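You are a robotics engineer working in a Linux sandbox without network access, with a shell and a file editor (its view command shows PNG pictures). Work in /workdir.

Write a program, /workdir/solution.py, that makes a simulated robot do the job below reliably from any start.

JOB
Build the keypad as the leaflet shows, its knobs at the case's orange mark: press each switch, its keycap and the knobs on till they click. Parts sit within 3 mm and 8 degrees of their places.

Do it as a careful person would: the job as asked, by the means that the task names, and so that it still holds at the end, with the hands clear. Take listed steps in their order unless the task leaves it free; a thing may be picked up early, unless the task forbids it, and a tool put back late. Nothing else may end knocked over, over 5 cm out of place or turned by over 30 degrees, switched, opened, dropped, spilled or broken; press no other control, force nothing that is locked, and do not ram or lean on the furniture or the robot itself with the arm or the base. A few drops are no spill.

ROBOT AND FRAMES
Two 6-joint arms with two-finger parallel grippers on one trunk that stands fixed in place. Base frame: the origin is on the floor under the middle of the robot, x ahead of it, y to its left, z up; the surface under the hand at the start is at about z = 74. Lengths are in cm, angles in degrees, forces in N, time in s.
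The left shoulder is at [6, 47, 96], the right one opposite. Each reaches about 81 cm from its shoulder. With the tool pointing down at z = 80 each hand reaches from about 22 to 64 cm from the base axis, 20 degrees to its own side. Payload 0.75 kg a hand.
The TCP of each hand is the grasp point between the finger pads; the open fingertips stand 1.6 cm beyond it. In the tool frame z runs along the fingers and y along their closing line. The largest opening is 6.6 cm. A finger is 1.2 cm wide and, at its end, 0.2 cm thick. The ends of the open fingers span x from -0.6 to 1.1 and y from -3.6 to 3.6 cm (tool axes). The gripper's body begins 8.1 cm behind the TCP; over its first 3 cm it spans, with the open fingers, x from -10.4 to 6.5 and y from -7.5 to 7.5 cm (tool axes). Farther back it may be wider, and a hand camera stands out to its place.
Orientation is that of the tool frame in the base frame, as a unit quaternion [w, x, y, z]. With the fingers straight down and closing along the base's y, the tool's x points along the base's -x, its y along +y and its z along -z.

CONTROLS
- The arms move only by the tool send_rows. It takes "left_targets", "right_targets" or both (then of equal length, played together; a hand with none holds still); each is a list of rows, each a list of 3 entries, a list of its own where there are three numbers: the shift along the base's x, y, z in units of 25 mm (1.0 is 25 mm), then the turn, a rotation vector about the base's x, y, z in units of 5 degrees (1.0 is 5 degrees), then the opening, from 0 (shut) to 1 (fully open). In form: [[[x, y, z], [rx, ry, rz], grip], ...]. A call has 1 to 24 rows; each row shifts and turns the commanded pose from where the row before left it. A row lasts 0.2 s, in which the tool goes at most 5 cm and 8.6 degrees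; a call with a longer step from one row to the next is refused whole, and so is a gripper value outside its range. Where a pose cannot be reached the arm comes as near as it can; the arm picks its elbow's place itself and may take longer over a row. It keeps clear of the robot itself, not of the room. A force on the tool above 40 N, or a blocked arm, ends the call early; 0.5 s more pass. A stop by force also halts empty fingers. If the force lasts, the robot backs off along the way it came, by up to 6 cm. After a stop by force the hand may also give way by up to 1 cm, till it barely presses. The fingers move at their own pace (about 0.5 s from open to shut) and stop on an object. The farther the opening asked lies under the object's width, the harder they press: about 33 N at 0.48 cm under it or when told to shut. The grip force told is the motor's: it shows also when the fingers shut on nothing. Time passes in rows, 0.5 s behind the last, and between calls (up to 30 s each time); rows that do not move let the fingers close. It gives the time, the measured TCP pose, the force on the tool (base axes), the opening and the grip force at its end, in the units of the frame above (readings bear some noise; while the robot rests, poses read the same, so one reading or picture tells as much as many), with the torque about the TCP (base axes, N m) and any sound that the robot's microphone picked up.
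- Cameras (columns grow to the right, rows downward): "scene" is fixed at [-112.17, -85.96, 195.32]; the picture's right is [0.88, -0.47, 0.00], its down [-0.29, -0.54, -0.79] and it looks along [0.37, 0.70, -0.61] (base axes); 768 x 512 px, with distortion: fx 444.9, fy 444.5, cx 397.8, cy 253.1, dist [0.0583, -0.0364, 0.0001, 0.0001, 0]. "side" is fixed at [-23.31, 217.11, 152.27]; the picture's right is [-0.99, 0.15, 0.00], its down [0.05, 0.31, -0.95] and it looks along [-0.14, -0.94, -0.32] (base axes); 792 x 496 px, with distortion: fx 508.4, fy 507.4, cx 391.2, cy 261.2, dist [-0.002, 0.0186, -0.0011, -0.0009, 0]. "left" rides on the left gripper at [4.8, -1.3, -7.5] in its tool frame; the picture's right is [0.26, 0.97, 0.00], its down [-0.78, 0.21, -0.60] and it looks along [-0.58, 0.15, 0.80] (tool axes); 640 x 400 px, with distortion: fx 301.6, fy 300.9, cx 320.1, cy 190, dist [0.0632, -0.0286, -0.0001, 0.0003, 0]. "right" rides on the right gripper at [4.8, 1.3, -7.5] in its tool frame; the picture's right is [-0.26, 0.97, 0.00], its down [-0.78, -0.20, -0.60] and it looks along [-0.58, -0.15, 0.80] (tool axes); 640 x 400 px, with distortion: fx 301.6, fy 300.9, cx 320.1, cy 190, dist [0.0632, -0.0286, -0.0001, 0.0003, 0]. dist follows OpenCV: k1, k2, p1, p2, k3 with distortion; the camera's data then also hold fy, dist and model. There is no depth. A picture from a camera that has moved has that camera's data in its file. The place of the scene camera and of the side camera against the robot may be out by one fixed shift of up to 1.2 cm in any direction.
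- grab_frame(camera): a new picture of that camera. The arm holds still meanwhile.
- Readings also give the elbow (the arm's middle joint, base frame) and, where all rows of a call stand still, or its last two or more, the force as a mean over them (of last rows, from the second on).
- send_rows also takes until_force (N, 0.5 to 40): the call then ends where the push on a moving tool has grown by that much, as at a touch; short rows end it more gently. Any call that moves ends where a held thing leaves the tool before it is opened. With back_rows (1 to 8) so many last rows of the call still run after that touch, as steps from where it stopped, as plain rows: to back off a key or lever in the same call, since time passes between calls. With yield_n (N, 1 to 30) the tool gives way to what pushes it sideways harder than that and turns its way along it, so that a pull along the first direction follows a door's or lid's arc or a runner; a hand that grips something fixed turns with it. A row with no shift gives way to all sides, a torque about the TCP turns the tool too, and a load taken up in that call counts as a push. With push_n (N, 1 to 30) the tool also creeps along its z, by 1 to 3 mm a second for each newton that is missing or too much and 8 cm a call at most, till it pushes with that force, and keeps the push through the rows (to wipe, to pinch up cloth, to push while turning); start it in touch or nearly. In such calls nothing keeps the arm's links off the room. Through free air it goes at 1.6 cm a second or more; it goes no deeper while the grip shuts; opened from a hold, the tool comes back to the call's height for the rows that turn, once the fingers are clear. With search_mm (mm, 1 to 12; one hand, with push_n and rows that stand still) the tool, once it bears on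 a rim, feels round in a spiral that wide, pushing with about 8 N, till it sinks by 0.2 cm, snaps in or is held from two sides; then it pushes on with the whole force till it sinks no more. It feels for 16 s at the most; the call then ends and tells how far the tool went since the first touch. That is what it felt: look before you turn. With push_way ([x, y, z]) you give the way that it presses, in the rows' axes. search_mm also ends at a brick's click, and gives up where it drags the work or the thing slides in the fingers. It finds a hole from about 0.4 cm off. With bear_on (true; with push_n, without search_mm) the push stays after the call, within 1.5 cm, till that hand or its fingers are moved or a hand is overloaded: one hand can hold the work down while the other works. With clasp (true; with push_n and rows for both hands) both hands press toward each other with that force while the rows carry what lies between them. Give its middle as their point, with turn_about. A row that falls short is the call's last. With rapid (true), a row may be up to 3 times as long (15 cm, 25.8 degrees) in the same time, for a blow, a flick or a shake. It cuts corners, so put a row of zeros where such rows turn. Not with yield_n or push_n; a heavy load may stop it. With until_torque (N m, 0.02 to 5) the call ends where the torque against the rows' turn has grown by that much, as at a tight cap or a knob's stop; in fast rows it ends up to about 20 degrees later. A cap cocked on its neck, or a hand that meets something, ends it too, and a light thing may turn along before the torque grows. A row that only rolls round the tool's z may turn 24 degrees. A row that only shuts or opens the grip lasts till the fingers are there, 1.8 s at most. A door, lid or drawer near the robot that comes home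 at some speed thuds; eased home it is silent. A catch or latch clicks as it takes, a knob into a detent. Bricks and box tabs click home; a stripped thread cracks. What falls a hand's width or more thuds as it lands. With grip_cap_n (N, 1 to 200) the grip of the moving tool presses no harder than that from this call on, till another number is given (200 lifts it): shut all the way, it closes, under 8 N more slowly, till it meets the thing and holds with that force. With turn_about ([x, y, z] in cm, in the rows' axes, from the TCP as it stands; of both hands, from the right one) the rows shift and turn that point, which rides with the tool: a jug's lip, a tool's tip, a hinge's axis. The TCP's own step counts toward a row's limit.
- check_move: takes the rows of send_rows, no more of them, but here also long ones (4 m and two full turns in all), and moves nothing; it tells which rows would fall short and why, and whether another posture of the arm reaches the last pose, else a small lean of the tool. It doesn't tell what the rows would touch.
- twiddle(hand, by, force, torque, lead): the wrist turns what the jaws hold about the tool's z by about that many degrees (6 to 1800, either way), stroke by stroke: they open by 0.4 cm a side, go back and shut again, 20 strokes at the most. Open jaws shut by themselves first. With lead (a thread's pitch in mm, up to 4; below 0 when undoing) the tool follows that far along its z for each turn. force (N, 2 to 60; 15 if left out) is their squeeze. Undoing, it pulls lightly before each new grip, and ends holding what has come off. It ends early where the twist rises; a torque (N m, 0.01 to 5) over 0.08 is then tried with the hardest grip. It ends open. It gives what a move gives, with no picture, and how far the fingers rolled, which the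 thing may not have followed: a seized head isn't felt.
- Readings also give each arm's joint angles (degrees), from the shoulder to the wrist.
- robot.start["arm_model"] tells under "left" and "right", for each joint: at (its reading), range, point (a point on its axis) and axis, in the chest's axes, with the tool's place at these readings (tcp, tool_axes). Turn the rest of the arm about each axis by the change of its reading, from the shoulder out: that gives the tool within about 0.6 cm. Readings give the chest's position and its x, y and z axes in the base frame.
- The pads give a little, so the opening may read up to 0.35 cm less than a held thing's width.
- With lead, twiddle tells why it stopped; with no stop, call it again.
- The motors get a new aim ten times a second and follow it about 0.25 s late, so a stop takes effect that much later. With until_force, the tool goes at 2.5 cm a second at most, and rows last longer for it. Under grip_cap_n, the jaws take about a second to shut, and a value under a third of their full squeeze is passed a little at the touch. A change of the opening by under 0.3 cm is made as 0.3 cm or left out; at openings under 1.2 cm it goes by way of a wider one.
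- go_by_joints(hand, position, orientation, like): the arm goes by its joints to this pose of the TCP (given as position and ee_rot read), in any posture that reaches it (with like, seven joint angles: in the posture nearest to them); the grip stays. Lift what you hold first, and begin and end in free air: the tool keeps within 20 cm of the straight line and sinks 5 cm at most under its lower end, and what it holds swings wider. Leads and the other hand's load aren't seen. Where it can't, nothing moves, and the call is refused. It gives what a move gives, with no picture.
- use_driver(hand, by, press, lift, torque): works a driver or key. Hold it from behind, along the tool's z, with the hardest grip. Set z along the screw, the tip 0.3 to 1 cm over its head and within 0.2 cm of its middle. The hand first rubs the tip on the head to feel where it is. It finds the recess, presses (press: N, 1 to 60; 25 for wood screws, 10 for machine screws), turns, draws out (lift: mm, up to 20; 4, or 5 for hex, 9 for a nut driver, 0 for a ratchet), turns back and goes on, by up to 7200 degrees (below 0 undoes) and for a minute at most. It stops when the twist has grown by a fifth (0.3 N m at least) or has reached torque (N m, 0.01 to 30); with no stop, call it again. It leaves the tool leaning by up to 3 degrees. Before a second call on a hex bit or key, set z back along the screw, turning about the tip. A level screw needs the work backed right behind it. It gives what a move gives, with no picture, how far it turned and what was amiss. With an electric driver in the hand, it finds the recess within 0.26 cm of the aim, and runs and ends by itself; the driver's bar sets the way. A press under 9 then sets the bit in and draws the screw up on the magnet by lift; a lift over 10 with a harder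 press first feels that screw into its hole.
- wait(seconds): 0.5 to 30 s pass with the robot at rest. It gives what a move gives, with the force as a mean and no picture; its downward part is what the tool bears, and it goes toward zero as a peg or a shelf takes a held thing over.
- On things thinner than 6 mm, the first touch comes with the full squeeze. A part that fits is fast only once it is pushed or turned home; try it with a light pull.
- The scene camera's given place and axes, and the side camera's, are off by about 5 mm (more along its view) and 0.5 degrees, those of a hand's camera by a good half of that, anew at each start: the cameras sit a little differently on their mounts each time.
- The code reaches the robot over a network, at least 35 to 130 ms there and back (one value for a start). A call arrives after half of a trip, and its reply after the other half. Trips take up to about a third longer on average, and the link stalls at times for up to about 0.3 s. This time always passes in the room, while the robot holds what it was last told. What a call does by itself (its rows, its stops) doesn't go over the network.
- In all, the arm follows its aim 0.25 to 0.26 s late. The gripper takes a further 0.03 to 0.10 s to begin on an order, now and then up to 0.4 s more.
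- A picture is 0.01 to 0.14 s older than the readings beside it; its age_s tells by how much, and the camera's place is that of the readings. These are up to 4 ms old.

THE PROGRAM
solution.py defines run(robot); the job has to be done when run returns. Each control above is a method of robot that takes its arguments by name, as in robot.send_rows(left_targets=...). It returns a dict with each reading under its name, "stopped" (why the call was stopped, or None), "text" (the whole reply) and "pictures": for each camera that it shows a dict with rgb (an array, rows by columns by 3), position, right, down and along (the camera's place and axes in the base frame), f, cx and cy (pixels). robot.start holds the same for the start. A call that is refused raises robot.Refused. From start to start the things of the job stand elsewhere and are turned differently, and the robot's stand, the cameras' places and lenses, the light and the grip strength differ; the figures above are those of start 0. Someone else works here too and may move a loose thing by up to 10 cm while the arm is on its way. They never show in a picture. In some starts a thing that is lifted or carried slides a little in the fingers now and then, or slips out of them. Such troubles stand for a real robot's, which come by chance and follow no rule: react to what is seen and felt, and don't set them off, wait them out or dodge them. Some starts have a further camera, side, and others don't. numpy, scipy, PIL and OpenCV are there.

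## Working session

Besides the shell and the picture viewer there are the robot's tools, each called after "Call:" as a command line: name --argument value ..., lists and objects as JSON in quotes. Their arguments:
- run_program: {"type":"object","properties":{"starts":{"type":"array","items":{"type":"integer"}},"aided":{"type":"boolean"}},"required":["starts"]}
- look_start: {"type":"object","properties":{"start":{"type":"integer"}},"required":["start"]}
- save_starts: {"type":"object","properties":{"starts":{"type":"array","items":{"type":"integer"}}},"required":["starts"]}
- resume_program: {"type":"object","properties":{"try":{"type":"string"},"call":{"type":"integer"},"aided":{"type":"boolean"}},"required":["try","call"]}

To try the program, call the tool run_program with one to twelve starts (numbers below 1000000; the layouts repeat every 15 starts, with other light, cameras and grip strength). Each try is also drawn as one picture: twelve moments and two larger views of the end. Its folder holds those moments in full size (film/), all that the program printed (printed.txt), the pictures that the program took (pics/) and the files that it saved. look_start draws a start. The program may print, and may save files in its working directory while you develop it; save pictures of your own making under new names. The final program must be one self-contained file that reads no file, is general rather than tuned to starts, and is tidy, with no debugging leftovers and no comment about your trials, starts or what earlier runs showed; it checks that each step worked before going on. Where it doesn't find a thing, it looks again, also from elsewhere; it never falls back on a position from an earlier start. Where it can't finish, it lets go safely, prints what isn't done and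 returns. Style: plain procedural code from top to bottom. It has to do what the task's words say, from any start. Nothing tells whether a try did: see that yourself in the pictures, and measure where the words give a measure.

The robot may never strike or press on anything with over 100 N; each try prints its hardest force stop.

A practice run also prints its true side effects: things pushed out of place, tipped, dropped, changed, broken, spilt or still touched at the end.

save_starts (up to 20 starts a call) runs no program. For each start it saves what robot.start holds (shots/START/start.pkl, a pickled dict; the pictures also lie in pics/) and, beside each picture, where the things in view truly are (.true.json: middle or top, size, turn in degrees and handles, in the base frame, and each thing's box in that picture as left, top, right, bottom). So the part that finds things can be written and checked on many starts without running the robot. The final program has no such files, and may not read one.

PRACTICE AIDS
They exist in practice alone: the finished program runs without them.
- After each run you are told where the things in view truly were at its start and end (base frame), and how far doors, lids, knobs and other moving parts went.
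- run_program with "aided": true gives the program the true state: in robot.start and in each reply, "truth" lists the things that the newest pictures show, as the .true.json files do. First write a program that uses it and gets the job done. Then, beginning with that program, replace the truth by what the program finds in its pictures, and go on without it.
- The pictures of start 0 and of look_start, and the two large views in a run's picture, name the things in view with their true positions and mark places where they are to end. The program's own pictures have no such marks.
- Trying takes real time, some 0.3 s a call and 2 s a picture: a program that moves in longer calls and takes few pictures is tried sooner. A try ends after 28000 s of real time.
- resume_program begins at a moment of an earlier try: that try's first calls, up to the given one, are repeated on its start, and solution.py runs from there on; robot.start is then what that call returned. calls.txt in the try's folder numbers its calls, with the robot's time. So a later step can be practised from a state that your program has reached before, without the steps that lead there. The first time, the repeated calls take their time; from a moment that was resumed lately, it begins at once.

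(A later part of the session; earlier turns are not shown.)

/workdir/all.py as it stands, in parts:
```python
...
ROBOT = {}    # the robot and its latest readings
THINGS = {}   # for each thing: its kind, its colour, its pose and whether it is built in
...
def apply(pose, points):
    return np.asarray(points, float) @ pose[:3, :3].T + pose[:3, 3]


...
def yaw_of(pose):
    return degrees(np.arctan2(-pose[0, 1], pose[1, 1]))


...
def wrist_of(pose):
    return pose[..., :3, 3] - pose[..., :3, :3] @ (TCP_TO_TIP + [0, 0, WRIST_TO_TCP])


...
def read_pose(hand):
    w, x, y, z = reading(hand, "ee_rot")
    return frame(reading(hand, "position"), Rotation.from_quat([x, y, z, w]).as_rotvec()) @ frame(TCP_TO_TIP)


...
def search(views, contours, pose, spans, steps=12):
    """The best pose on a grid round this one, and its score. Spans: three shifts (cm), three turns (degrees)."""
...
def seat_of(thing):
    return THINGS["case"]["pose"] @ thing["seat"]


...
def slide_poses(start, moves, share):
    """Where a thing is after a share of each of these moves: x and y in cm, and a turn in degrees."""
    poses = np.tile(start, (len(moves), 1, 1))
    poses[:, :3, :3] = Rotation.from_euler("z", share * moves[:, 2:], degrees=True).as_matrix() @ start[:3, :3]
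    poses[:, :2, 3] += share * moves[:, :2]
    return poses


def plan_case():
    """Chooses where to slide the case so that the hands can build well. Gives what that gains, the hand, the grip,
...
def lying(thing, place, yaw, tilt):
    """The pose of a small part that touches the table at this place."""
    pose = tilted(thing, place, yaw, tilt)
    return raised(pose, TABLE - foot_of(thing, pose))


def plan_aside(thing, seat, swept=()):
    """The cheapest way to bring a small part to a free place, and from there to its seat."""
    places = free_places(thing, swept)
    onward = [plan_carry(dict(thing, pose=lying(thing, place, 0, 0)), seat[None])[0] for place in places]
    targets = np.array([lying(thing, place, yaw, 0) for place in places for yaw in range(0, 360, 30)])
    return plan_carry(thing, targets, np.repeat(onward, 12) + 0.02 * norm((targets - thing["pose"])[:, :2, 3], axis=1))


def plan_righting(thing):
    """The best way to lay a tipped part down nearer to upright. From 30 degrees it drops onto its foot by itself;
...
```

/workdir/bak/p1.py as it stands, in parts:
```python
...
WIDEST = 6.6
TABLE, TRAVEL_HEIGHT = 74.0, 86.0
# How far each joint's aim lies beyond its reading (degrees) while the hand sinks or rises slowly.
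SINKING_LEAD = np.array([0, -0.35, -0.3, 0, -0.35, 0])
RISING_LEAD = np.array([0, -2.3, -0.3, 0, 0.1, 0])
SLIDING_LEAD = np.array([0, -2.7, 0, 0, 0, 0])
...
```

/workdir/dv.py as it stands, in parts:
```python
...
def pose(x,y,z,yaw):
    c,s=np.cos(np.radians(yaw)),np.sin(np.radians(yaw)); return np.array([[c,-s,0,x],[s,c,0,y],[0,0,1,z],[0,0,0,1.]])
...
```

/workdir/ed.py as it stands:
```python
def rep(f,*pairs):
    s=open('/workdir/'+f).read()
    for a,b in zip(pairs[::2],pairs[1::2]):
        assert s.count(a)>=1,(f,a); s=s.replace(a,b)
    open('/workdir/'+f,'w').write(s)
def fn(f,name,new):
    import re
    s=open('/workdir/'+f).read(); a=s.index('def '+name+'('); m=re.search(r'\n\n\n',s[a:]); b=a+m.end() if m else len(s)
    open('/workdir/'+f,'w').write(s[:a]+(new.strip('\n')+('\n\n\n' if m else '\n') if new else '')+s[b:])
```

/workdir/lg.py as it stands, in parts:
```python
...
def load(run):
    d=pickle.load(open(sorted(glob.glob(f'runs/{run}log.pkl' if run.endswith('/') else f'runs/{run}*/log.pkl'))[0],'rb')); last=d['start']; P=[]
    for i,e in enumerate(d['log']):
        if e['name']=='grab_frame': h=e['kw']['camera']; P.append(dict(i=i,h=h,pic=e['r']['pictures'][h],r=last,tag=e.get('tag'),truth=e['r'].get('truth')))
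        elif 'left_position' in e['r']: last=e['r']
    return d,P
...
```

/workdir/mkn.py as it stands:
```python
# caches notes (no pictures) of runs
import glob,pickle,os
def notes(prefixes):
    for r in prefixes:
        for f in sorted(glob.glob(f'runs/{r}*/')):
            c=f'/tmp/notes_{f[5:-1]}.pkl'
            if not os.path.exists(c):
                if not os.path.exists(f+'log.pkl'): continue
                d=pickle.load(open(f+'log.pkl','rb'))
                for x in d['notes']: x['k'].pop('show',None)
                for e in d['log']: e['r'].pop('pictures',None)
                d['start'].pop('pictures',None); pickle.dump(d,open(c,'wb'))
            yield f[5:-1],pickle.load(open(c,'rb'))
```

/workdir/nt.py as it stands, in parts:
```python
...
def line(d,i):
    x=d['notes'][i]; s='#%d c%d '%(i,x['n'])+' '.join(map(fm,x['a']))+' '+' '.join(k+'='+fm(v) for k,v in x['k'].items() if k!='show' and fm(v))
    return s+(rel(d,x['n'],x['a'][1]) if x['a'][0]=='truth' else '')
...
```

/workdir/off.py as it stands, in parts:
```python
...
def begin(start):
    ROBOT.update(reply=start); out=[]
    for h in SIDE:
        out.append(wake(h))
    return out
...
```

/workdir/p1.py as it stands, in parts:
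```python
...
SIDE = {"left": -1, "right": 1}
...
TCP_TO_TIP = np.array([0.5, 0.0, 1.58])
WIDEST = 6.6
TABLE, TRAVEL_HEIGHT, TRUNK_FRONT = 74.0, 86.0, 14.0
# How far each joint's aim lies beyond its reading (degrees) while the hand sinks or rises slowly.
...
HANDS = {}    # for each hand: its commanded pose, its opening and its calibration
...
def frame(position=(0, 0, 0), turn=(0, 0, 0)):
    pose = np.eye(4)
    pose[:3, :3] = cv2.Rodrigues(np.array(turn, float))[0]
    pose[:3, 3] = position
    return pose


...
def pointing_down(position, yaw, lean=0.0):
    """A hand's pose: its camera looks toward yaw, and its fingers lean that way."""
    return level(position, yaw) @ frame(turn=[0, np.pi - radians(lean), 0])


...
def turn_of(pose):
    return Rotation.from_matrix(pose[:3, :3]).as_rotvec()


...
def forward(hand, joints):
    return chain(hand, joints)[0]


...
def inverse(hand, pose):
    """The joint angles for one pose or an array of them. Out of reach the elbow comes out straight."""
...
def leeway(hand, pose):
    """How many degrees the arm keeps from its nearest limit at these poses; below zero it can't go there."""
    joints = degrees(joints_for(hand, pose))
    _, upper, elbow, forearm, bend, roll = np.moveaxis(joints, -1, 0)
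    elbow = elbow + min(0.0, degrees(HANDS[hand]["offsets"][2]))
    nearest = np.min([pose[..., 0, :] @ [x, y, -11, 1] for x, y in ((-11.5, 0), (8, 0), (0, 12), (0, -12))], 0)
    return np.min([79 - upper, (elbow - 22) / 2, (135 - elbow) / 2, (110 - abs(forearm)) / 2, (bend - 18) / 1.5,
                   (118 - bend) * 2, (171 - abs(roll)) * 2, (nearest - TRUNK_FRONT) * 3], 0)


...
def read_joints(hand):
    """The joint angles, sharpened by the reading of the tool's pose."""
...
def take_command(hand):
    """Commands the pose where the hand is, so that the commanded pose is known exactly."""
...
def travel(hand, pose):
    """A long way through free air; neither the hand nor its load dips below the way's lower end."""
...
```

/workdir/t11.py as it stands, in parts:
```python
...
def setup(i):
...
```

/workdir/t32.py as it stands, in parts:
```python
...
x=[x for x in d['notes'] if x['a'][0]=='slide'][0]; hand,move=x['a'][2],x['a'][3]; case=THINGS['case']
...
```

```bash
cd /workdir && python nt.py 043_start61/ . 0 400 2>&1 | cut -c1-220 | head -30; cat t11.py | head -40
```

```text
#0 c0 camera left sup=1.00
#1 c0 camera right sup=0.97
#2 c2 begin board 
#3 c24 camera left sup=1.00
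#4 c65 camera right sup=0.98
#5 c86 fit yellow cap True n=231 sup=1.00 moved=[-0.02 0.04 -0.01] yaw=22.72 tilt=0.00
#6 c86 fit purple cap True n=216 sup=0.82 moved=[-0.02 0.01 0.00] yaw=-5.87 tilt=0.00
#7 c86 fit green cap True n=230 sup=0.95 moved=[0.01 0.01 -0.00] yaw=-20.61 tilt=0.00
#8 c86 fit inner knob True n=288 sup=0.99 moved=[0.04 -0.01 -0.00] yaw=-0.01 tilt=0.00
#9 c86 fit red cap True n=222 sup=1.00 moved=[-0.00 0.02 0.00] yaw=-19.16 tilt=0.00
#10 c86 fit blue switch True n=243 sup=0.97 moved=[0.03 0.02 0.00] yaw=-11.76 tilt=0.00
#11 c86 fit yellow switch True n=251 sup=1.00 moved=[0.02 0.02 0.00] yaw=-10.93 tilt=0.00
#12 c86 fit red switch True n=241 sup=0.99 moved=[0.02 -0.00 0.00] yaw=-11.46 tilt=0.00
#13 c86 fit outer knob True n=288 sup=0.96 moved=[-0.03 0.03 0.00] yaw=-0.01 tilt=0.00
#14 c86 fit blue cap True n=223 sup=0.92 moved=[0.00 -0.01 0.00] yaw=6.61 tilt=0.00
#15 c86 fit purple switch True n=258 sup=0.96 moved=[-0.01 0.00 0.00] yaw=-11.66 tilt=0.00
#16 c86 fit green switch True n=176 sup=1.00 moved=[0.01 0.00 0.00] yaw=-11.30 tilt=0.00
#17 c86 ends board scores=[0.18 0.89]
#18 c86 fit board True n=1390 sup=0.95 moved=[0.00 -0.00 -0.01] yaw=-0.41 tilt=0.13
#19 c86 ends plate scores=[0.45 0.98]
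#20 c86 fit plate True n=1327 sup=0.96 moved=[0.03 0.01 0.01] yaw=-0.23 tilt=0.06
#21 c86 ends case scores=[0.00 0.82]
#22 c86 fit case True n=1003 sup=0.92 moved=[-0.08 0.06 0.07] yaw=0.09 tilt=0.20
#23 c86 found [] 
#24 c86 slide 375.13 right [-22.21 -9.25 96.00] [] 
#25 c90 fit case False n=172 sup=0.15 moved=[-0.18 -0.20 0.00] yaw=0.36 tilt=0.01
#26 c90 TROUBLE the case isn't where it was 
#27 c140 fit red switch True n=88 sup=1.00 moved=[0.01 0.04 -0.00] yaw=-0.92 tilt=0.00
#28 c140 fit yellow switch True n=81 sup=1.00 moved=[0.02 0.02 -0.00] yaw=1.62 tilt=0.00
#29 c140 fit green switch True n=89 sup=1.00 moved=[0.00 0.02 -0.00] yaw=0.07 tilt=0.00
import off
from off import *
import json
def lean_of(g): return degrees(np.arcsin(-g[2,0]))
def setup(i):
    list_things(); TT={}
    for f in glob.glob(f'shots/{i}/pics/*.true.json'):
        for t in json.load(open(f))['things']: TT[t['name']+(str(t['centre']) if 'knob' in t['name'] else '')]=t
    kn=['inner knob','outer knob']; H=TT.get('switch holder')
    for k,c in enumerate(('yellow','blue','purple','red','green')):
        t=TT.get(c+' key switch')
        if t: H=dict(centre=apply(level(t['centre'],t['yaw']),[-3.6*(k-2),0,0]),yaw=t['yaw'])
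    H=H or dict(centre=[60,-20],yaw=-90)
    for k,c in enumerate(('yellow','blue','purple','red','green')): THINGS[c+' switch']['pose']=level([*H['centre'][:2],74.9],H['yaw'])@frame([3.6*(k-2),0,0])
    for n,t in TT.items():
        m={'keypad case':'case','keypad board':'board','switch plate':'plate'}.get(n) or (n.replace('keycap','cap') if 'keycap' in n else kn.pop() if 'brass knob' in n else None)
        if m: THINGS[m]['pose']=level([*t['centre'][:2],t['foot_top_z'][0]],t['yaw'])
if __name__=='__main__':
  begin(pickle.load(open('shots/0/start.pkl','rb')))
  for i in range(15):
    setup(i); t=time.time(); o=f'{i} '
    for k in range(3):
        c,h,g,mv,sw,iw=plan_case(); T=THINGS['case']['pose']
        if c<8: break
        T=THINGS['case']['pose']=slide_poses(T,mv[None],1)[0]; o+=str([t['name'] for t in iw] or ''); [t.update(pose=None) for t in iw]; o+=f'{c:.0f} {h[0]}{lean_of(g):.0f} {T[:2,3]} {yaw_of(T):.0f} {time.time()-t:.0f}s |'
    for th in list(THINGS.values())[1:]:
        if th['pose'] is None: o+=' -'; continue
        c,h,g,p,_=plan_carry(th,(T@th['seat'])[None]); a=yaw_of(inv(th['pose'])@p); o+=f' {h[0]}{lean_of(g):.0f}'+(f'({c:.0f})' if c>5 else '')+('~' if abs(g[2,1])>.05 else '')+('/' if th['kind']!='knob' and 3<a%90<87 else '')+('' if th['kind']=='switch' and 45<abs(a)<135 else '')
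    print(o)
```

```bash
cd /workdir && python nt.py 043_start61/ '^(?!.*fit .* True)' 26 60 2>&1 | cut -c1-200; python - <<'E'
import lg,numpy as np
np.set_printoptions(precision=2,suppress=True,linewidth=200)
for run in ('043_start61/','043_start67/'):
    d,P=lg.load(run)
    i=next(i for i,x in enumerate(d['notes']) if x['a'][0]=='TROUBLE' and 'steps farther' in x['a'][1])
    n=d['notes'][i]['n']; print(run,i,n,len(d['log']),d['notes'][i]['a'])
    for e in d['log'][n-4:n+2]:
        h='left' if 'left_targets' in e['kw'] else 'right'
        print(e['name'],e['tag'][:4],h,e['r'].get(h+'_position'),e['r'].get(h+'_joint angles'),e['r'].get('stopped'), e['cmd'][h][:3,3])
E
```

```text
#26 c90 TROUBLE the case isn't where it was 
#41 c140 ends case scores=[0.00 0.74]
#43 c140 found [] 
#44 c140 slide 244.50 right [-16.47 -10.06 96.00] [] 
#46 c149 descend right 0 miss=[-0.06 -0.03 -0.29]
#47 c155 descend right 1 miss=[0.04 0.10 -0.17]
#48 c157 grip case width=6.17 lean=-27.00
#49 c159 held case n=161 sup=0.81 d=[0.01 0.00 -0.04 0.25 0.45 0.12] tilt=0.34
#50 c161 TROUBLE row 1 steps farther than a row can; nothing moved 
#51 c162 TROUBLE row 1 steps farther than a row can; nothing moved 
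#52 c163 TROUBLE row 1 steps farther than a row can; nothing moved 
#53 c164 TROUBLE row 1 steps farther than a row can; nothing moved 
#54 c164 slide 246.86 right [-16.51 -10.20 96.00] [] 
#55 c164 TROUBLE row 1 steps farther than a row can; nothing moved 
#56 c165 TROUBLE row 1 steps farther than a row can; nothing moved 
#57 c166 TROUBLE row 1 steps farther than a row can; nothing moved 
#58 c167 TROUBLE row 1 steps farther than a row can; nothing moved 
#59 c167 slide 246.86 right [-16.51 -10.20 96.00] [] 
043_start61/ 50 161 206 ('TROUBLE', 'row 1 steps farther than a row can; nothing moved')
wait ['look', 'pick', 'slide_case', 'place_case'] right [48.62, 3.41, 75.88] [51.8, 62.3, 0.0, 49.2, -9.9, 42.8, -165.2] None [49.84  4.62 75.77]
grab_frame ['look', 'pick', 'slide_case', 'place_case'] right None None None [49.84  4.62 75.77]
send_rows ['play', 'slide_case', 'place_case', 'advance'] right [47.6, 2.48, 75.82] [51.0, 58.5, 0.0, 57.1, -5.7, 38.1, -174.1] None [49.84  4.62 75.77]
send_rows ['play', 'slide_case', 'place_case', 'advance'] right [46.72, 1.9, 75.86] [51.5, 55.9, 0.0, 62.5, -7.1, 34.8, -174.4] None [41.14 -0.63 77.13]
send_rows ['play', 'set_fingers', 'let_go', 'recover'] right [46.53, 1.93, 75.78] [51.7, 55.9, 0.0, 62.8, -7.4, 34.8, -175.5] None [33.47 -5.68 76.68]
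send_rows ['play', 'set_fingers', 'let_go', 'recover'] right [46.52, 1.91, 75.79] [51.7, 55.8, 0.0, 62.8, -7.4, 34.8, -175.5] None [33.47 -5.68 76.68]
043_start67/ 146 572 654 ('TROUBLE', 'row 2 steps farther than a row can; nothing moved')
send_rows ['play', 'steer', 'descend', 'lower'] left [31.78, 3.62, 81.08] [70.3, 35.6, 0.0, 93.2, -41.7, 46.8, -80.0] None [33.06  3.59 81.33]
send_rows ['play', 'steer', 'descend', 'lower'] left [31.71, 3.86, 80.6] [70.3, 35.9, 0.0, 93.9, -42.3, 46.2, -79.2] None [33.08  3.89 76.03]
send_rows ['play', 'steer', 'descend', 'lower'] left [31.71, 3.9, 80.55] [70.3, 35.9, 0.0, 93.9, -42.3, 46.1, -79.2] None [33.05  4.09 75.12]
send_rows ['play', 'steer', 'descend', 'lower'] left [31.72, 3.91, 80.53] [70.3, 35.9, 0.0, 94.0, -42.3, 46.1, -79.2] None [33.05  4.16 73.78]
send_rows ['play', 'steer', 'unload', 'succeeds'] left [31.69, 3.96, 80.46] [70.3, 35.9, 0.0, 94.1, -42.3, 46.1, -79.2] None [33.05  4.22 71.62]
send_rows ['play', 'steer', 'unload', 'succeeds'] left [31.69, 3.98, 80.43] [70.3, 36.0, 0.0, 94.1, -42.3, 46.1, -79.2] None [33.05  4.22 70.92]
```

```bash
cd /workdir && python - <<'E'
import lg,numpy as np,re
np.set_printoptions(precision=2,suppress=True,linewidth=200)
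for run,a,b in (('043_start61/',159,163),('043_start67/',562,573)):
    d,P=lg.load(run)
    for i in range(a,b):
        e=d['log'][i]
        h='left' if 'left_targets' in e['kw'] else 'right'
        t=e['r'].get('text','')
        t=' / '.join(l for l in t.split('\n') if not re.match(r'(left_|right_|chest|time_s|truth)',l))
        print(i,e['name'],e['tag'][1:3],h,e['r'].get(h+'_position'),e['r'].get(h+'_ft_force'),e['r'].get(h+'_joint angles'), e['cmd'][h][:3,3],t[:420])
    print([k for k in d['log'][a]['r']])
E
```

```text
159 send_rows ['slide_case', 'place_case'] right [47.6, 2.48, 75.82] [20.3, 23.4, -8.0] [51.0, 58.5, 0.0, 57.1, -5.7, 38.1, -174.1] [49.84  4.62 75.77] right hand out of reach, approached as far as the arm can: row 9 (row 9: joint 6 at its end (1 is at the shoulder); short by 0.6 cm and 3.0 degrees) / right joints allow a turn about the tool's z of: [350.0, 0.0]
160 send_rows ['slide_case', 'place_case'] right [46.72, 1.9, 75.86] [19.7, 19.4, -6.9] [51.5, 55.9, 0.0, 62.5, -7.1, 34.8, -174.4] [41.14 -0.63 77.13] right hand out of reach, approached as far as the arm can: row 5 (row 5: joint 6 at its end (1 is at the shoulder); short by 0.3 cm and 2.0 degrees) / right joints allow a turn about the tool's z of: [350.0, 0.0]
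161 send_rows ['set_fingers', 'let_go'] right [46.53, 1.93, 75.78] [14.3, 15.2, -7.5] [51.7, 55.9, 0.0, 62.8, -7.4, 34.8, -175.5] [33.47 -5.68 76.68] right joints allow a turn about the tool's z of: [350.0, 0.0]
162 send_rows ['set_fingers', 'let_go'] right [46.52, 1.91, 75.79] [13.3, 14.2, -7.3] [51.7, 55.8, 0.0, 62.8, -7.4, 34.8, -175.5] [33.47 -5.68 76.68] right joints allow a turn about the tool's z of: [350.0, 0.0]
['stopped', 'text', 'time_s', 'left_position', 'left_ee_rot', 'left_ft_force', 'left_torque', 'left_gripper_width', 'left_gripper_force', 'left_joint angles', 'left_elbow', 'right_position', 'right_ee_rot', 'right_ft_force', 'right_torque', 'right_gripper_width', 'right_gripper_force', 'right_joint angles', 'right_elbow', 'right hand out of reach, approached as far as the arm can', "right joints allow a turn about the tool's z of", 'chest position', 'chest axes', 'truth']
562 send_rows ['steer', 'descend'] left [31.73, 3.73, 81.11] [0.4, -4.1, 4.3] [70.4, 35.7, 0.0, 92.9, -41.3, 47.6, -80.0] [33.05  3.54 81.33] left joints allow a turn about the tool's z of: [90.0, -250.0]
563 send_rows ['steer', 'descend'] left [31.74, 3.8, 80.68] [0.5, -3.2, 4.4] [70.4, 36.1, 0.0, 93.2, -41.7, 47.1, -79.5] [33.03  3.68 80.17] left joints allow a turn about the tool's z of: [0.0, 0.0]
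564 send_rows ['steer', 'descend'] left [31.73, 3.83, 80.65] [0.5, -2.6, 6.1] [70.4, 36.1, 0.0, 93.2, -41.7, 47.1, -79.5] [33.02  3.79 79.23] left hand out of reach, approached as far as the arm can: row 1 (row 1: the arm would meet the robot's body; short by 0.3 cm and 0.0 degrees) / left joints allow a turn about the tool's z of: [0.0, 0.0]
565 send_rows ['steer', 'descend'] left [31.69, 3.84, 80.62] [0.6, -2.5, 5.6] [70.4, 36.1, 0.0, 93.3, -41.8, 47.0, -79.5] [33.01  3.86 77.81] left hand out of reach, approached as far as the arm can: row 1 (row 1: the arm would meet the robot's body; short by 0.5 cm and 0.0 degrees) / left joints allow a turn about the tool's z of: [0.0, 0.0]
566 send_rows ['rise', 'descend'] left [31.76, 3.52, 88.57] [-1.0, 1.3, -8.2] [70.5, 28.7, 0.0, 88.7, -35.5, 57.2, -89.4] [33.    3.92 75.55] left joints allow a turn about the tool's z of: [80.0, -260.0]
567 send_rows ['glide', 'descend'] left [31.72, 3.43, 86.42] [0.3, -3.8, 5.1] [70.5, 30.1, 0.0, 91.0, -37.5, 52.8, -86.3] [33.21  3.12 86.19] left joints allow a turn about the tool's z of: [90.0, -260.0]
568 send_rows ['steer', 'descend'] left [31.78, 3.62, 81.08] [-0.7, -4.8, 5.6] [70.3, 35.6, 0.0, 93.2, -41.7, 46.8, -80.0] [33.06  3.59 81.33] left joints allow a turn about the tool's z of: [90.0, -250.0]
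569 send_rows ['steer', 'descend'] left [31.71, 3.86, 80.6] [0.3, -4.1, 4.9] [70.3, 35.9, 0.0, 93.9, -42.3, 46.2, -79.2] [33.08  3.89 76.03] left joints allow a turn about the tool's z of: [90.0, 0.0]
570 send_rows ['steer', 'descend'] left [31.71, 3.9, 80.55] [-0.3, -2.8, 4.6] [70.3, 35.9, 0.0, 93.9, -42.3, 46.1, -79.2] [33.05  4.09 75.12] left hand out of reach, approached as far as the arm can: row 2 (row 2: the arm would meet the robot's body; short by 0.7 cm and 0.0 degrees) / left joints allow a turn about the tool's z of: [90.0, 0.0]
571 send_rows ['steer', 'descend'] left [31.72, 3.91, 80.53] [0.1, -2.1, 4.7] [70.3, 35.9, 0.0, 94.0, -42.3, 46.1, -79.2] [33.05  4.16 73.78] left hand out of reach, approached as far as the arm can: row 1 (row 1: the arm would meet the robot's body; short by 0.5 cm and 0.0 degrees) / left joints allow a turn about the tool's z of: [90.0, 0.0]
572 send_rows ['steer', 'unload'] left [31.69, 3.96, 80.46] [-0.9, -0.3, 4.0] [70.3, 35.9, 0.0, 94.1, -42.3, 46.1, -79.2] [33.05  4.22 71.62] left hand out of reach, approached as far as the arm can: row 2 (row 2: the arm would meet the robot's body; short by 0.4 cm and 0.0 degrees) / left joints allow a turn about the tool's z of: [90.0, 0.0]
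['stopped', 'text', 'time_s', 'left_position', 'left_ee_rot', 'left_ft_force', 'left_torque', 'left_gripper_width', 'left_gripper_force', 'left_joint angles', 'left_elbow', 'right_position', 'right_ee_rot', 'right_ft_force', 'right_torque', 'right_gripper_width', 'right_gripper_force', 'right_joint angles', 'right_elbow', "left joints allow a turn about the tool's z of", 'chest position', 'chest axes', 'truth']
```

```bash
cd /workdir && cat > t47.py <<'E'
from off import *
import mkn,re,os
seen=set()
for f in sorted(glob.glob('runs/0[2-4]*/log.pkl')):
    run=f.split('/')[1]
    try: d=pickle.load(open(f,'rb'))
    except Exception as e: continue
    for i,e in enumerate(d['log']):
        for k,v in e['r'].items():
            if 'out of reach' in k and e['name']!='check_move':
                h=k.split()[0]; ROBOT['reply']=e['r']; p=read_pose(h); why=re.sub(r'.*: (.*); short.*',r'\1',str(v))
                key=(run,why,tuple(np.round(p[:2,3]/3)))
                if key in seen: continue
                seen.add(key)
                pts=[(p@[x,y,-11,1])[:3] for x, y in ((-11.5, 0), (8, 0), (0, 12), (0, -12))]
                print(run,i,h,e['tag'][1:3],why[:40],p[:3,3],'yaw %.0f lean %.0f'%(yaw_of(p),degrees(np.arctan2(-p[2,0],-p[2,2]))),np.argmin([q[0] for q in pts]),min(pts,key=lambda q:q[0]),'wrist',wrist_of(p))
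E
time python t47.py; grep -l check_move *.py
```

```text
033_start36 105 left ['slide_case', 'place_case'] joint 6 at its end (1 is at the shoulder [35.94 10.17 74.02] yaw 132 lean -6 2 [25.97  2.93 84.65] wrist [33.65 11.95 95.38]
043_start61 159 right ['slide_case', 'place_case'] joint 6 at its end (1 is at the shoulder [48.41  3.3  74.63] yaw -132 lean -27 3 [35.87  7.92 83.93] wrist [41.07 -3.64 93.67]
043_start67 564 left ['steer', 'descend'] the arm would meet the robot's body [32.98  3.83 79.56] yaw -179 lean -31 0 [17.44  3.52 83.01] wrist [21.38  4.   97.73]
t47.py
real	0m11.230s
user	0m6.177s
sys	0m2.403s
```

```bash
cd /workdir && cat p1.py > solution.py && cat >> solution.py <<'E'
import pickle
def run(robot):
    ROBOT.update(robot=robot, reply=robot.start, sounds=[], hand="right", rounds=0)
    for hand in SIDE: HANDS[hand] = {"aim": read_pose(hand), "opening": WIDEST, "held": None, "grip": None, "load": [],"offsets": np.zeros(6), "shift": np.zeros(3), "base": np.zeros(3)}
    for hand in SIDE: take_command(hand)
    rng=np.random.default_rng(0); out=[]
    travel('right',pointing_down([32,-44,92],0))
    for hand in ('left',):
        travel(hand,pointing_down([42,10,88],-45))
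        here=read_pose(hand)@frame(-TCP_TO_TIP)
        while len(out)<500:
            y,z,yaw,lean=rng.uniform(-10,30),rng.choice([74.5,77,80,86]),rng.uniform(-180,180),rng.uniform(-33,45)
            a=pointing_down([38,y,z],yaw,lean)
            if leeway(hand,a)<1: continue
            xs=[x for x in np.arange(38,17,-.5)]
            global TRUNK_FRONT
            TRUNK_FRONT=-99
            ok=[leeway(hand,pointing_down([x,y,z],yaw,lean))>0 for x in xs]+[False]
            xe=xs[ok.index(False)-1]
            if xe>32: continue
            t=a@frame(-TCP_TO_TIP)
            dj=degrees(inverse(hand,a)-read_joints(hand))[5]
            mids=[forward(hand,read_joints(hand)+s*(inverse(hand,a)-read_joints(hand)))@frame(-TCP_TO_TIP) for s in (0,.33,.66,1)]
            mids[0]=here
            rows=[[((q-p)[:3,3]/2.5).tolist(),(degrees(turn_of(q@inv(p)))/5).tolist(),1] for p,q in zip(mids,mids[1:])]+[[[(xe-38)/2.5,0,0],[0,0,0],1]]
            try: r=robot.check_move(**{hand+'_targets':rows})
            except robot.Refused as e: print(e); continue
            out.append((hand,y,z,yaw,lean,xe,r['text']))
            if len(out)<3: print(r['text'][:300])
    pickle.dump(out,open('map.pkl','wb'))
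E
```

```text
(no output)
```

Call:
run_program --starts '[0]' --aided true

```text
start 0: the program ran to its end; ended at 71 s after 504 calls; force stops 0; side effects: none; picture: runs/044_start0/film.png
truly, at the start (base frame, cm): keypad case middle [50.3, 6.7, 75.1], turned -123.0 degrees; keypad board middle [42.5, 31.4, 76.7], turned -112.0 degrees; switch plate middle [50.0, 28.4, 76.0], turned -112.0 degrees; red key switch middle [60.4, -20.0, 75.6], turned -95.0 degrees; yellow key switch middle [61.3, -9.3, 75.6], turned -95.0 degrees; green key switch middle [60.1, -23.6, 75.6], turned -95.0 degrees; blue key switch middle [61.0, -12.8, 75.6], turned -95.0 degrees; purple key switch middle [60.7, -16.4, 75.6], turned -95.0 degrees; red keycap middle [47.4, -10.3, 74.5], turned 129.0 degrees; yellow keycap middle [51.5, -11.9, 74.5], turned 167.0 degrees; green keycap middle [53.9, -6.8, 74.5], turned -24.0 degrees; blue keycap middle [54.4, -22.9, 74.5], turned 54.0 degrees; purple keycap middle [45.8, -17.0, 74.5], turned -3.0 degrees; brass knob middle [34.7, -15.3, 74.8], turned -86.0 degrees; brass knob middle [36.2, -21.8, 74.8], turned -85.0 degrees; switch holder middle [60.7, -16.4, 74.4], turned -95.0 degrees
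truly, at the end (base frame, cm): keypad case middle [50.3, 6.7, 75.1], turned -123.0 degrees; keypad board middle [42.5, 31.4, 76.7], turned -112.0 degrees; switch plate middle [50.0, 28.4, 76.0], turned -112.0 degrees; yellow key switch middle [61.3, -9.3, 75.6], turned -95.0 degrees; red keycap middle [47.4, -10.3, 74.5], turned 129.0 degrees; yellow keycap middle [51.5, -11.9, 74.5], turned 167.0 degrees; green keycap middle [53.9, -6.8, 74.5], turned -24.0 degrees; blue keycap middle [54.4, -22.9, 74.5], turned 54.0 degrees; purple keycap middle [45.8, -17.0, 74.5], turned -3.0 degrees; brass knob middle [34.7, -15.3, 74.8], turned -86.0 degrees; brass knob middle [36.2, -21.8, 74.8], turned -85.0 degrees; plate rest middle [46.2, 29.9, 74.9], turned -112.0 degrees; switch holder middle [60.7, -16.4, 74.4], turned -95.0 degrees; leaflet middle [78.5, 6.0, 87.3], turned -92.0 degrees
left hand would fall short: row 4 (row 4: the arm would meet the robot's body; short by 6.5 cm and 0.0 degrees; no clear posture reaches the last pose from here)
left hand would fall short: row 4 (row 4: the arm would meet the robot's body; short by 2.2 cm and 0.0 degrees; no clear posture reaches the last pose from here)
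```

```bash
cd /workdir && sh mk && cat > t48.py <<'E'
from off import *
import re,collections
begin(pickle.load(open('shots/0/start.pkl','rb')))
M=pickle.load(open('runs/044_start0/map.pkl','rb'))
D=[];F=[]
print(collections.Counter(re.sub(r'[\d.]+ (cm|deg)','',m[-1])[:100] for m in M).most_common(8))
for h,y,z,yaw,lean,xe,t in M:
    m=re.search(r"row 4 \(row 4: the arm would meet the robot's body; short by ([\d.]+)",t)
    if m: D.append((pointing_down([xe+float(m[1]),y,z],yaw,lean),yaw,lean))
    elif 'short' not in t: F.append((pointing_down([xe,y,z],yaw,lean),yaw,lean))
print(len(D),len(F))
def near(p): return [(p@[x,y,-11,1])[0] for x, y in ((-11.5, 0), (8, 0), (0, 12), (0, -12))]
if __name__=='__main__':
  D.sort(key=lambda d:-min(near(d[0])))
  for p,yaw,lean in D[:25]+D[25::10]: print(p[:3,3],'%.0f %.0f'%(yaw,lean),np.array(near(p)),wrist_of(p))
E
python t48.py
```

```text
[("left hand would fall short: row 4 (row 4: the arm would meet the robot's body; short by  and rees; n", 331), ('every row is in reach', 169)]
331 169
[31.8  18.04 77.  ] -141 -29 [19.81 33.06 35.15 20.09] [23.28 11.16 95.57]
[33.8   5.31 74.5 ] 156 -29 [19.68 35.22 24.01 33.68] [23.7   9.75 93.01]
[32.3  -1.48 74.5 ] 149 -24 [19.45 34.77 22.34 34.63] [24.43  3.21 94.01]
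[33.6   7.34 74.5 ] 168 -21 [19.24 37.04 27.25 32.22] [25.57  9.04 94.43]
[34.3  -3.86 74.5 ] 174 -29 [18.97 35.88 27.72 30.17] [23.37 -2.74 93.05]
[19.9  13.35 74.5 ] -143 45 [19.56 30.6  33.32 18.82] [31.7  22.29 90.16]
[33.6   1.43 74.5 ] -174 -23 [18.82 36.68 30.67 28.03] [24.82  0.45 94.16]
[34.    6.63 74.5 ] 179 -27 [18.77 36.17 28.89 29.18] [23.82  6.75 93.5 ]
[33.7 -0.4 77. ] 171 -27 [18.68 35.88 26.92 30.72] [23.71  1.21 96.03]
[19.3  21.04 80.  ] 163 44 [18.64 32.08 23.01 30.13] [33.2  16.71 95.9 ]
[19.5   3.79 80.  ] 22 -31 [33.96 18.46 20.42 29.22] [30.32  8.06 98.15]
[19.5  16.17 80.  ] 24 -31 [33.7  18.38 19.82 29.51] [30.01 20.8  98.24]
[19.   15.84 80.  ] -168 44 [18.38 32.08 29.04 23.89] [33.27 18.97 95.85]
[19.2  16.91 80.  ] -19 -32 [33.94 18.37 28.69 20.82] [30.48 13.   97.94]
[19.9  18.16 80.  ] 154 39 [18.17 31.69 20.82 31.46] [31.79 12.28 96.99]
[30.5 12.6 77. ] -133 -29 [20.01 31.65 35.65 18.1 ] [23.1   4.66 95.62]
[28.8  15.31 74.5 ] -143 -13 [17.89 33.15 34.06 19.71] [24.66 12.22 95.43]
[20.2  21.82 74.5 ] 32 -23 [32.82 17.56 17.49 30.16] [27.69 26.48 94.17]
[32.5  16.19 77.  ] 179 -25 [17.48 35.22 27.7  28.18] [23.11 16.38 96.4 ]
[18.3  19.79 77.  ] 2 -32 [33.86 17.28 23.69 24.47] [30.05 20.17 95.07]
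[20.7   6.79 77.  ] -30 -19 [33.14 17.22 29.83 17.67] [27.08  3.04 97.25]
[18.5  24.92 77.  ] -8 -30 [33.82 17.14 25.7  22.27] [29.67 23.31 95.37]
[19.1  14.93 77.  ] 14 -27 [33.89 17.13 21.02 26.99] [29.14 17.51 95.9 ]
[19.   22.49 77.  ] 165 39 [17.11 31.71 22.62 28.82] [31.79 19.07 94.01]
[20.4   6.95 77.  ] -136 40 [19.12 29.86 33.82 17.09] [30.03 16.3  93.87]
[20.2   2.81 74.5 ] 36 -25 [32.49 18.15 17.06 31.  ] [28.08  8.43 93.76]
[18.7 26.8 80. ] 8 -27 [33.78 16.61 21.88 25.42] [28.84 28.31 98.96]
[21.2 23.9 74.5] -27 -12 [33.23 16.18 28.59 17.77] [25.51 21.72 95.51]
[21.7  27.68 77.  ] -49 -25 [31.66 19.94 33.75 15.75] [27.98 20.58 96.36]
[20.8   7.91 80.  ] -34 -9 [31.7  15.67 28.89 15.6 ] [ 24.05   5.76 101.2 ]
[20.6   7.49 74.5 ] 18 -12 [33.42 15.28 18.97 26.48] [25.23  9.02 95.5 ]
[22.   14.67 77.  ] -142 13 [15.15 30.12 31.36 16.59] [25.49 17.4  98.1 ]
[18.6  18.15 77.  ] 173 33 [14.92 31.2  23.16 25.89] [29.79 16.87 95.38]
[25.1  17.11 74.5 ] -47 12 [31.2  18.24 32.37 14.75] [22.41 20.02 95.69]
[24.2  14.43 77.  ] -42 11 [30.99 16.81 30.68 14.57] [21.48 16.9  98.24]
[18.1  24.75 80.  ] -1 -20 [32.69 14.4  22.16 21.65] [ 26.02  24.58 100.05]
[26.6  22.88 74.5 ] -116 -19 [20.34 28.33 35.87 14.24] [23.37 16.14 94.72]
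[18.3   7.29 77.  ] 4 -18 [32.57 14.06 20.74 22.57] [25.35  7.83 97.36]
[23.5  20.74 74.5 ] -71 -29 [28.47 22.96 36.58 13.87] [27.01 10.45 93.11]
[25.2 21.2 74.5] -66 7 [29.29 21.49 35.67 13.71] [24.4  23.02 95.96]
[23.3 16.3 77. ] -111 21 [20.89 27.42 35.94 13.55] [25.96 23.2  97.25]
[25.2  15.72 74.5 ] -75 5 [27.83 22.96 36.58 13.34] [24.85 17.06 96.01]
[25.   20.29 74.5 ] -92 25 [24.81 25.4  37.15 13.16] [25.29 29.05 94.19]
[25.    6.74 74.5 ] 89 6 [25.17 24.85 12.98 36.98] [24.97  5.07 95.99]
[23.8  28.38 77.  ] -148 -9 [12.66 29.02 28.63 15.98] [20.45 26.3  98.19]
[20.9  22.62 80.  ] -153 10 [12.51 29.62 28.05 17.14] [ 23.79  24.1  101.31]
[22.7  15.07 77.  ] 155 -0 [12.26 29.93 17.6  27.76] [22.21 15.3  98.55]
[23.7  23.23 80.  ] -125 -17 [15.48 26.2  31.61 11.99] [ 19.7   17.55 100.41]
[24.3  15.14 80.  ] -119 -21 [17.21 25.96 32.89 11.86] [20.3   7.87 99.89]
[20.9   0.49 80.  ] -156 6 [11.6  29.26 26.96 17.08] [ 22.64   1.28 101.47]
[22.6   9.18 80.  ] -72 -2 [26.21 20.3  34.16 11.29] [ 22.99   7.95 101.52]
[23.8  -6.72 80.  ] -81 33 [24.42 21.72 34.67 10.99] [21.97  4.31 98.43]
[22.9  6.7 80. ] -80 7 [24.7  21.22 34.45 10.84] [ 22.49   8.95 101.43]
[21.9   9.68 74.5 ] -169 -1 [10.36 29.5  23.93 19.36] [20.91  9.49 96.03]
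[19.   18.15 80.  ] 176 10 [ 9.72 28.85 20.21 21.79] [ 22.43  17.93 101.28]
[19.8   7.42 80.  ] 174 0 [ 8.45 27.84 18.59 21.18] [ 19.47   7.45 101.55]
```

```bash
cd /workdir && cat > t49.py <<'E'
from t48 import *
PT=[(-11.5,0,-11),(8,0,-11),(0,12,-11),(0,-12,-11),(0,0,0),(0,0,-21.5)]
ims=[]
for k,pt in enumerate(PT):
    im=np.full((360,300,3),255,np.uint8)
    for x in range(10,30,5): cv2.line(im,((x-5)*12,0),((x-5)*12,360),(200,200,200)); cv2.putText(im,str(x),((x-5)*12,355),0,.4,(0,0,0))
    for z in range(75,105,5): cv2.line(im,(0,(103-z)*12),(300,(103-z)*12),(200,200,200)); cv2.putText(im,str(z),(0,(103-z)*12),0,.4,(0,0,0))
    for S,c in ((D,(255,0,0)),(F,(0,160,0))):
        for p,_,_ in S:
            q=apply(p,pt); cv2.circle(im,(int((q[0]-5)*12),int((103-q[2])*12)),2,c,-1)
    cv2.putText(im,str(pt),(40,14),0,.5,(0,0,255)); ims.append(im)
cv2.imwrite('v/a.png',np.vstack([np.hstack(ims[:3]),np.hstack(ims[3:])])[...,::-1])
E
python t49.py
```

```text
[("left hand would fall short: row 4 (row 4: the arm would meet the robot's body; short by  and rees; n", 331), ('every row is in reach', 169)]
331 169
```

View /workdir/v/a.png

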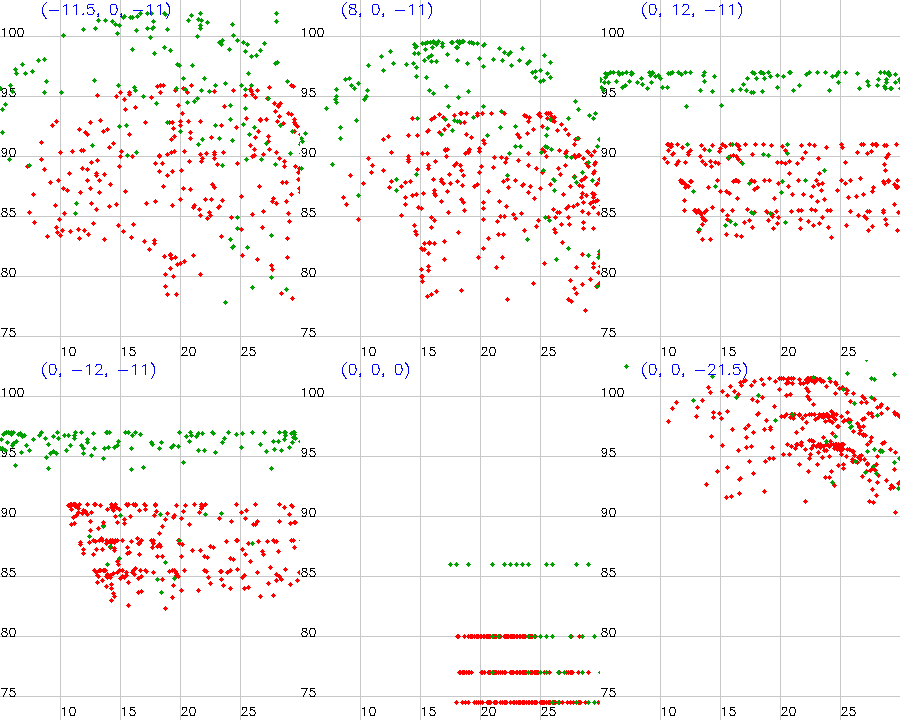

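```bash
cd /workdir && cat > t49.py <<'E'
from t48 import *
PD=np.array([p for p,_,_ in D]+[pointing_down([32.98,3.83,79.56],-179,-31)]); PF=np.array([p for p,_,_ in F])
def gap(P,v):
    X,Z,a,az,b,bz,c,cz,t=v
    pts=np.array([[-a,0,-az,1],[b,0,-bz,1],[0,c,-cz,1],[0,-c,-cz,1],[0,t,0,1],[0,-t,0,1]])
    q=np.einsum('nij,kj->nki',P,pts)
    return np.maximum(q[...,0]-X,q[...,2]-Z).min(1)
def cost(v):
    g=gap(PD,v); f=gap(PF,v)
    return np.r_[np.where(g>0,12*g,g),np.minimum(f,0)]
s=least_squares(cost,[19,84,11.5,11,8,11,9,11,4],loss='linear',diff_step=.01); print(s.x)
for v in (s.x,[20,84,11.5,11,7,11,8,11,3.5],[20,84,11,11,6,11,7,11,3.5]):
    g=gap(PD,v); print(np.percentile(g,[0,5,25,50,75,95,99,100]),g[-1],np.percentile(gap(PF,v),[0,5,25]))
E
python t49.py
```

```text
[("left hand would fall short: row 4 (row 4: the arm would meet the robot's body; short by  and rees; n", 331), ('every row is in reach', 169)]
331 169
[20.29 85.68 11.27  9.88  4.59  9.13 98.89 11.25  4.42]
[-3.67 -2.95 -2.23 -1.35 -0.6   0.06  0.28  0.54] -2.054148686274253 [-2.61 -0.71  0.32]
[-3.8  -2.1  -1.22 -0.45  0.48  1.47  1.76  2.  ] -0.9340975537423901 [-1.63  1.26  2.  ]
[-3.11 -2.07 -1.15 -0.36  0.56  1.49  1.79  2.  ] -0.6765785162873499 [-1.63  1.41  2.  ]
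```

```bash
cd /workdir && cat > t49.py <<'E'
from t48 import *
PD=np.array([p for p,_,_ in D]+[pointing_down([32.98,3.83,79.56],-179,-31)]); PF=np.array([p for p,_,_ in F])
def gaps(P,v):
    X,Z,r,a,az,b,bz,c,cz,t,tz=v
    pts=np.array([[-a,0,-az,1],[b,0,-bz,1],[0,c,-cz,1],[0,-c,-cz,1],[0,t,-tz,1],[0,-t,-tz,1]])
    q=np.einsum('nij,kj->nki',P,pts)
    return np.hypot(np.maximum(q[...,0]-X,0),np.maximum(q[...,2]-Z,0))-r
gap=lambda P,v:gaps(P,v).min(1)
def cost(v):
    g=gap(PD,v); f=gap(PF,v)
    return np.r_[np.where(g>0,6*g,g),np.minimum(f,0)]
rng=np.random.default_rng(0); lo=np.array([5,70,1,5,5,2,5,3,5,0,-1]); hi=np.array([22,86,10,14,16,9,16,13,16,6,6])
s=min((least_squares(cost,lo+(hi-lo)*rng.uniform(.2,.8,11),bounds=(lo,hi)) for _ in range(30)),key=lambda s:s.cost); print(s.x,s.cost)
for v in (s.x,):
    g=gap(PD,v); print(np.percentile(g,[0,5,25,50,75,95,99,100]),g[-1],np.percentile(gap(PF,v),[0,5,25]),np.bincount(gaps(PD,v).argmin(1)))
E
python t49.py
```

```text
[("left hand would fall short: row 4 (row 4: the arm would meet the robot's body; short by  and rees; n", 331), ('every row is in reach', 169)]
331 169
[20.43 83.76  1.    8.88 11.54  4.37  9.79  4.06  7.8   2.64  4.8 ] 52.60229360929728
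[-1.   -1.   -0.66 -0.35 -0.06  0.04  0.2   0.25] 0.11209345492179734 [-0.67  0.77  5.34] [ 20  25  30  62 100  95]
```

```bash
cd /workdir && cat > t49.py <<'E'
from t48 import *
PD=np.array([p for p,_,_ in D]+[pointing_down([32.98,3.83,79.56],-179,-31)]); PF=np.array([p for p,_,_ in F])
def gaps(P,v):
    X,Z,a,az,ra,b,bz,rb,c,cz,rc,t,tz,rt=v
    pts=np.array([[-a,0,-az,1],[b,0,-bz,1],[0,c,-cz,1],[0,-c,-cz,1],[0,t,-tz,1],[0,-t,-tz,1]])
    q=np.einsum('nij,kj->nki',P,pts)
    return np.hypot(np.maximum(q[...,0]-X,0),np.maximum(q[...,2]-Z,0))-[ra,rb,rc,rc,rt,rt]
gap=lambda P,v:gaps(P,v).min(1)
def cost(v):
    g=gap(PD,v); f=gap(PF,v)
    return np.r_[np.where(g>0,3*g,g),np.minimum(f,0)]
rng=np.random.default_rng(0); lo=np.array([5,70,0,3,3,0,3,3,0,3,3,0,-1,3]); hi=np.array([22,86,14,16,12,9,16,12,13,16,12,6,6,12])
s=min((least_squares(cost,lo+(hi-lo)*rng.uniform(.2,.8,14),bounds=(lo,hi)) for _ in range(30)),key=lambda s:s.cost); print(s.x,s.cost)
for v in (s.x,):
    g=gap(PD,v); print(np.percentile(g,[0,5,25,50,75,95,99,100]),g[-1],np.percentile(gap(PF,v),[0,5,25]),np.bincount(gaps(PD,v).argmin(1)))
    for i in np.argsort(-g)[:6]: print(PD[i][:3,3],D[i][1:] if i<len(D) else '',g[i])
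E
python t49.py
```

```text
[("left hand would fall short: row 4 (row 4: the arm would meet the robot's body; short by  and rees; n", 331), ('every row is in reach', 169)]
331 169
[18.2  82.64  8.66 12.4   3.09  2.65  9.08  3.    4.42  9.59  3.    3.16  5.17  3.  ] 52.08936328276235
[-1.68 -1.   -0.51 -0.26 -0.04  0.22  0.47  0.79] 0.14204435870504772 [-0.83  1.13  4.82] [ 25  24  24  33  95 131]
[19.   15.84 80.  ] (-167.61350315591116, 43.98860079767668) 0.7889566350087405
[19.3  21.04 80.  ] (162.72266240514915, 43.79996817867287) 0.7433523543205784
[28.3  -7.33 80.  ] (-25.092456498780024, 42.35284230115748) 0.5985527128804766
[19.9  18.16 80.  ] (153.68545450553057, 39.293401218438134) 0.509875884722637
[23.7  14.11 77.  ] (146.8217140224943, -5.1506338805283995) 0.3836876791113535
[23.7   0.57 77.  ] (-168.85926367538605, -17.45958121031201) 0.3699120916939189
```

```bash
cd /workdir && (/usr/bin/time -v python t11.py 2>&1 | egrep '^[0-9]|Maximum res' | cut -c1-200) ; python - <<'E'
from ed import *
rep('p1.py','TABLE, TRAVEL_HEIGHT, TRUNK_FRONT = 74.0, 86.0, 14.0','''TABLE, TRAVEL_HEIGHT = 74.0, 86.0
# The upper front edge of the trunk's low bar (x and z), and the points of the hand that have to keep clear of it.
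TRUNK_EDGE, TRUNK_CLEARANCE = (18.2, 82.6), 3.8
HAND_POINTS = np.array([[-8.7, 0, -12.4], [2.7, 0, -9.1], [0, 4.4, -9.6], [0, -4.4, -9.6], [0, 3.2, -5.2], [0, -3.2, -5.2]])''',
'''    nearest = np.min([pose[..., 0, :] @ [x, y, -11, 1] for x, y in ((-11.5, 0), (8, 0), (0, 12), (0, -12))], 0)
''','''    gap = np.min([norm(np.maximum(pose[..., ::2, :] @ [*point, 1] - TRUNK_EDGE, 0), axis=-1) for point in HAND_POINTS], 0)
''','(nearest - TRUNK_FRONT) * 3]','(gap - TRUNK_CLEARANCE) * 4]')
E
(python t11.py 2>&1 | cut -c1-200)
```

```text
0 314 r-33 [33. -2.] -39 11s | l-3 l-3 r-12 r-33(7) r-9 r-27 r-18 r0 r-6 r-18 r0 r0 r0 r0
1 362 r39 [34.5 -6. ] -44 10s | l-12 l-27(5) r0 r-12 r0 r-6 r-3 r-18 r0 r-9 - r0 r0 r0
2 364 l3 [31.5  0. ] 128 13s | l0 l0 r-15 r-27 r-12 r-24 r-18 r0 r0 r-27(6)/ r0 r0 r-3 r-6
3 358 l0 [30. -4.] 68 13s | l-3 l-3 r-12 r-30 r-6 r-21 r-15 r-3 r0 l-33(16)/ r0 r0 r0 r9
4 409 l-24 [34.5  0. ] -31 10s | l0 l0 r-3 r-24 r0 r-18 r-9 r0 r-3 r-3 r-3 r0 r0 r0
5 373 l-18 [34.5 -2. ] 33 13s | l0 l0 r-6 r-27(5) r-3 r-18 r-12 r-3 r0 - r0 r0 r-6 r-12
6 181 l6 [28.5 10. ] 101 13s | l0 l-15 r-24 r-33(9)/ r-21 r-33 r-27 r-3 r-6 r-9 r-12 r-18 - r-33
7 ['green cap']107 l0 [30. 12.] 89 13s | l0 l0 r-33(13)~/ l-27 r-30(7)/ l-33(5) l-33(12)~ r-9 r-9 - r-18 l-18 r-30 l-3
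8 ['red cap']340 l-9 [30.  2.] -81 13s | l0 l0 r-15 r-30 r-12 r-24 r-18 - r-9 r-12 r9 r0 r0 r0
9 ['outer knob']323 r36 [33. -2.] -179 11s | l-3 l-3 r-6 r-18 r-3 r-12 r-9 r-3 r-3 r-9 r0 r3 r0 -
10 402 l-9 [33. -2.] 135 13s | l-3 l0 r-12 r-27 r-9 r-21 r-18 r9 r0 r0 r0 r0 r0 r-21
11 354 l-3 [28.5  4. ] -99 15s | l0 l0 r-18 r-21 r-9 r-18 r-12 l-18 r-12 l-18 r6 r-15 r0 l-3
12 8 r-12 [34.5 -4. ] -43 12s | l-6 l-21 r-12 r-33(5) r-9 r-24 r-18 r0 r-3 r-21 r0 r-9 r0 r0
13 351 l0 [31.5 -2. ] -97 15s | l-3 l-3 r-15 r-24 r15 r-21 r-18 r-6 r-3 l-33(11)/ - r-3 r0 r-3
14 324 l-9 [30.  0.] 92 16s | l0 l0 r-6 r-15 r3 r-9 r-6 r-6 r0 r18 r-6 r0 r-3 r-9
```

```bash
cd /workdir && cat > t50.py <<'E'
from t11 import *
import resource
begin(pickle.load(open('shots/0/start.pkl','rb')))
mem=lambda:resource.getrusage(0).ru_maxrss//1024
for i in (0,12):
    setup(i)
    for k in range(2):
        t=time.time(); c,h,g,mv,sw,iw=plan_case(); print(i,k,c,h,mv,time.time()-t,mem())
        THINGS['case']['pose']=slide_poses(THINGS['case']['pose'],mv[None],1)[0]
th=THINGS['red switch']; th['pose']=lying(th,np.array([40,-10,74.]),30,97)
t=time.time(); plan_righting(th); print('right',time.time()-t,mem())
th['pose']=lying(th,np.array([40,-10,74.]),30,0)
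t=time.time(); plan_aside(th,seat_of(th)); print('aside',time.time()-t,mem())
th=THINGS['inner knob']; t=time.time(); plan_aside(th,seat_of(th)); print('aside',time.time()-t,mem())
E
python t50.py; ls -la runs/043_start6[23]/log.pkl
```

```text
0 0 313.65111749864286 right [-17.3  -8.7  84. ] 10.505646705627441 522
0 1 -0.015340204947937863 right [0. 0. 0.] 16.84029722213745 748
12 0 8.068681432091388 right [ -8.6  -3.  -36. ] 11.305259227752686 748
12 1 -0.007627991528465827 right [0. 0. 0.] 13.748254537582397 748
right 2.7381467819213867 748
aside 4.349347352981567 748
aside 4.223133087158203 748
-rw-r--r-- 1 agent agent 115893436 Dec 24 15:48 runs/043_start62/log.pkl
-rw-r--r-- 1 agent agent 100716550 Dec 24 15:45 runs/043_start63/log.pkl
```

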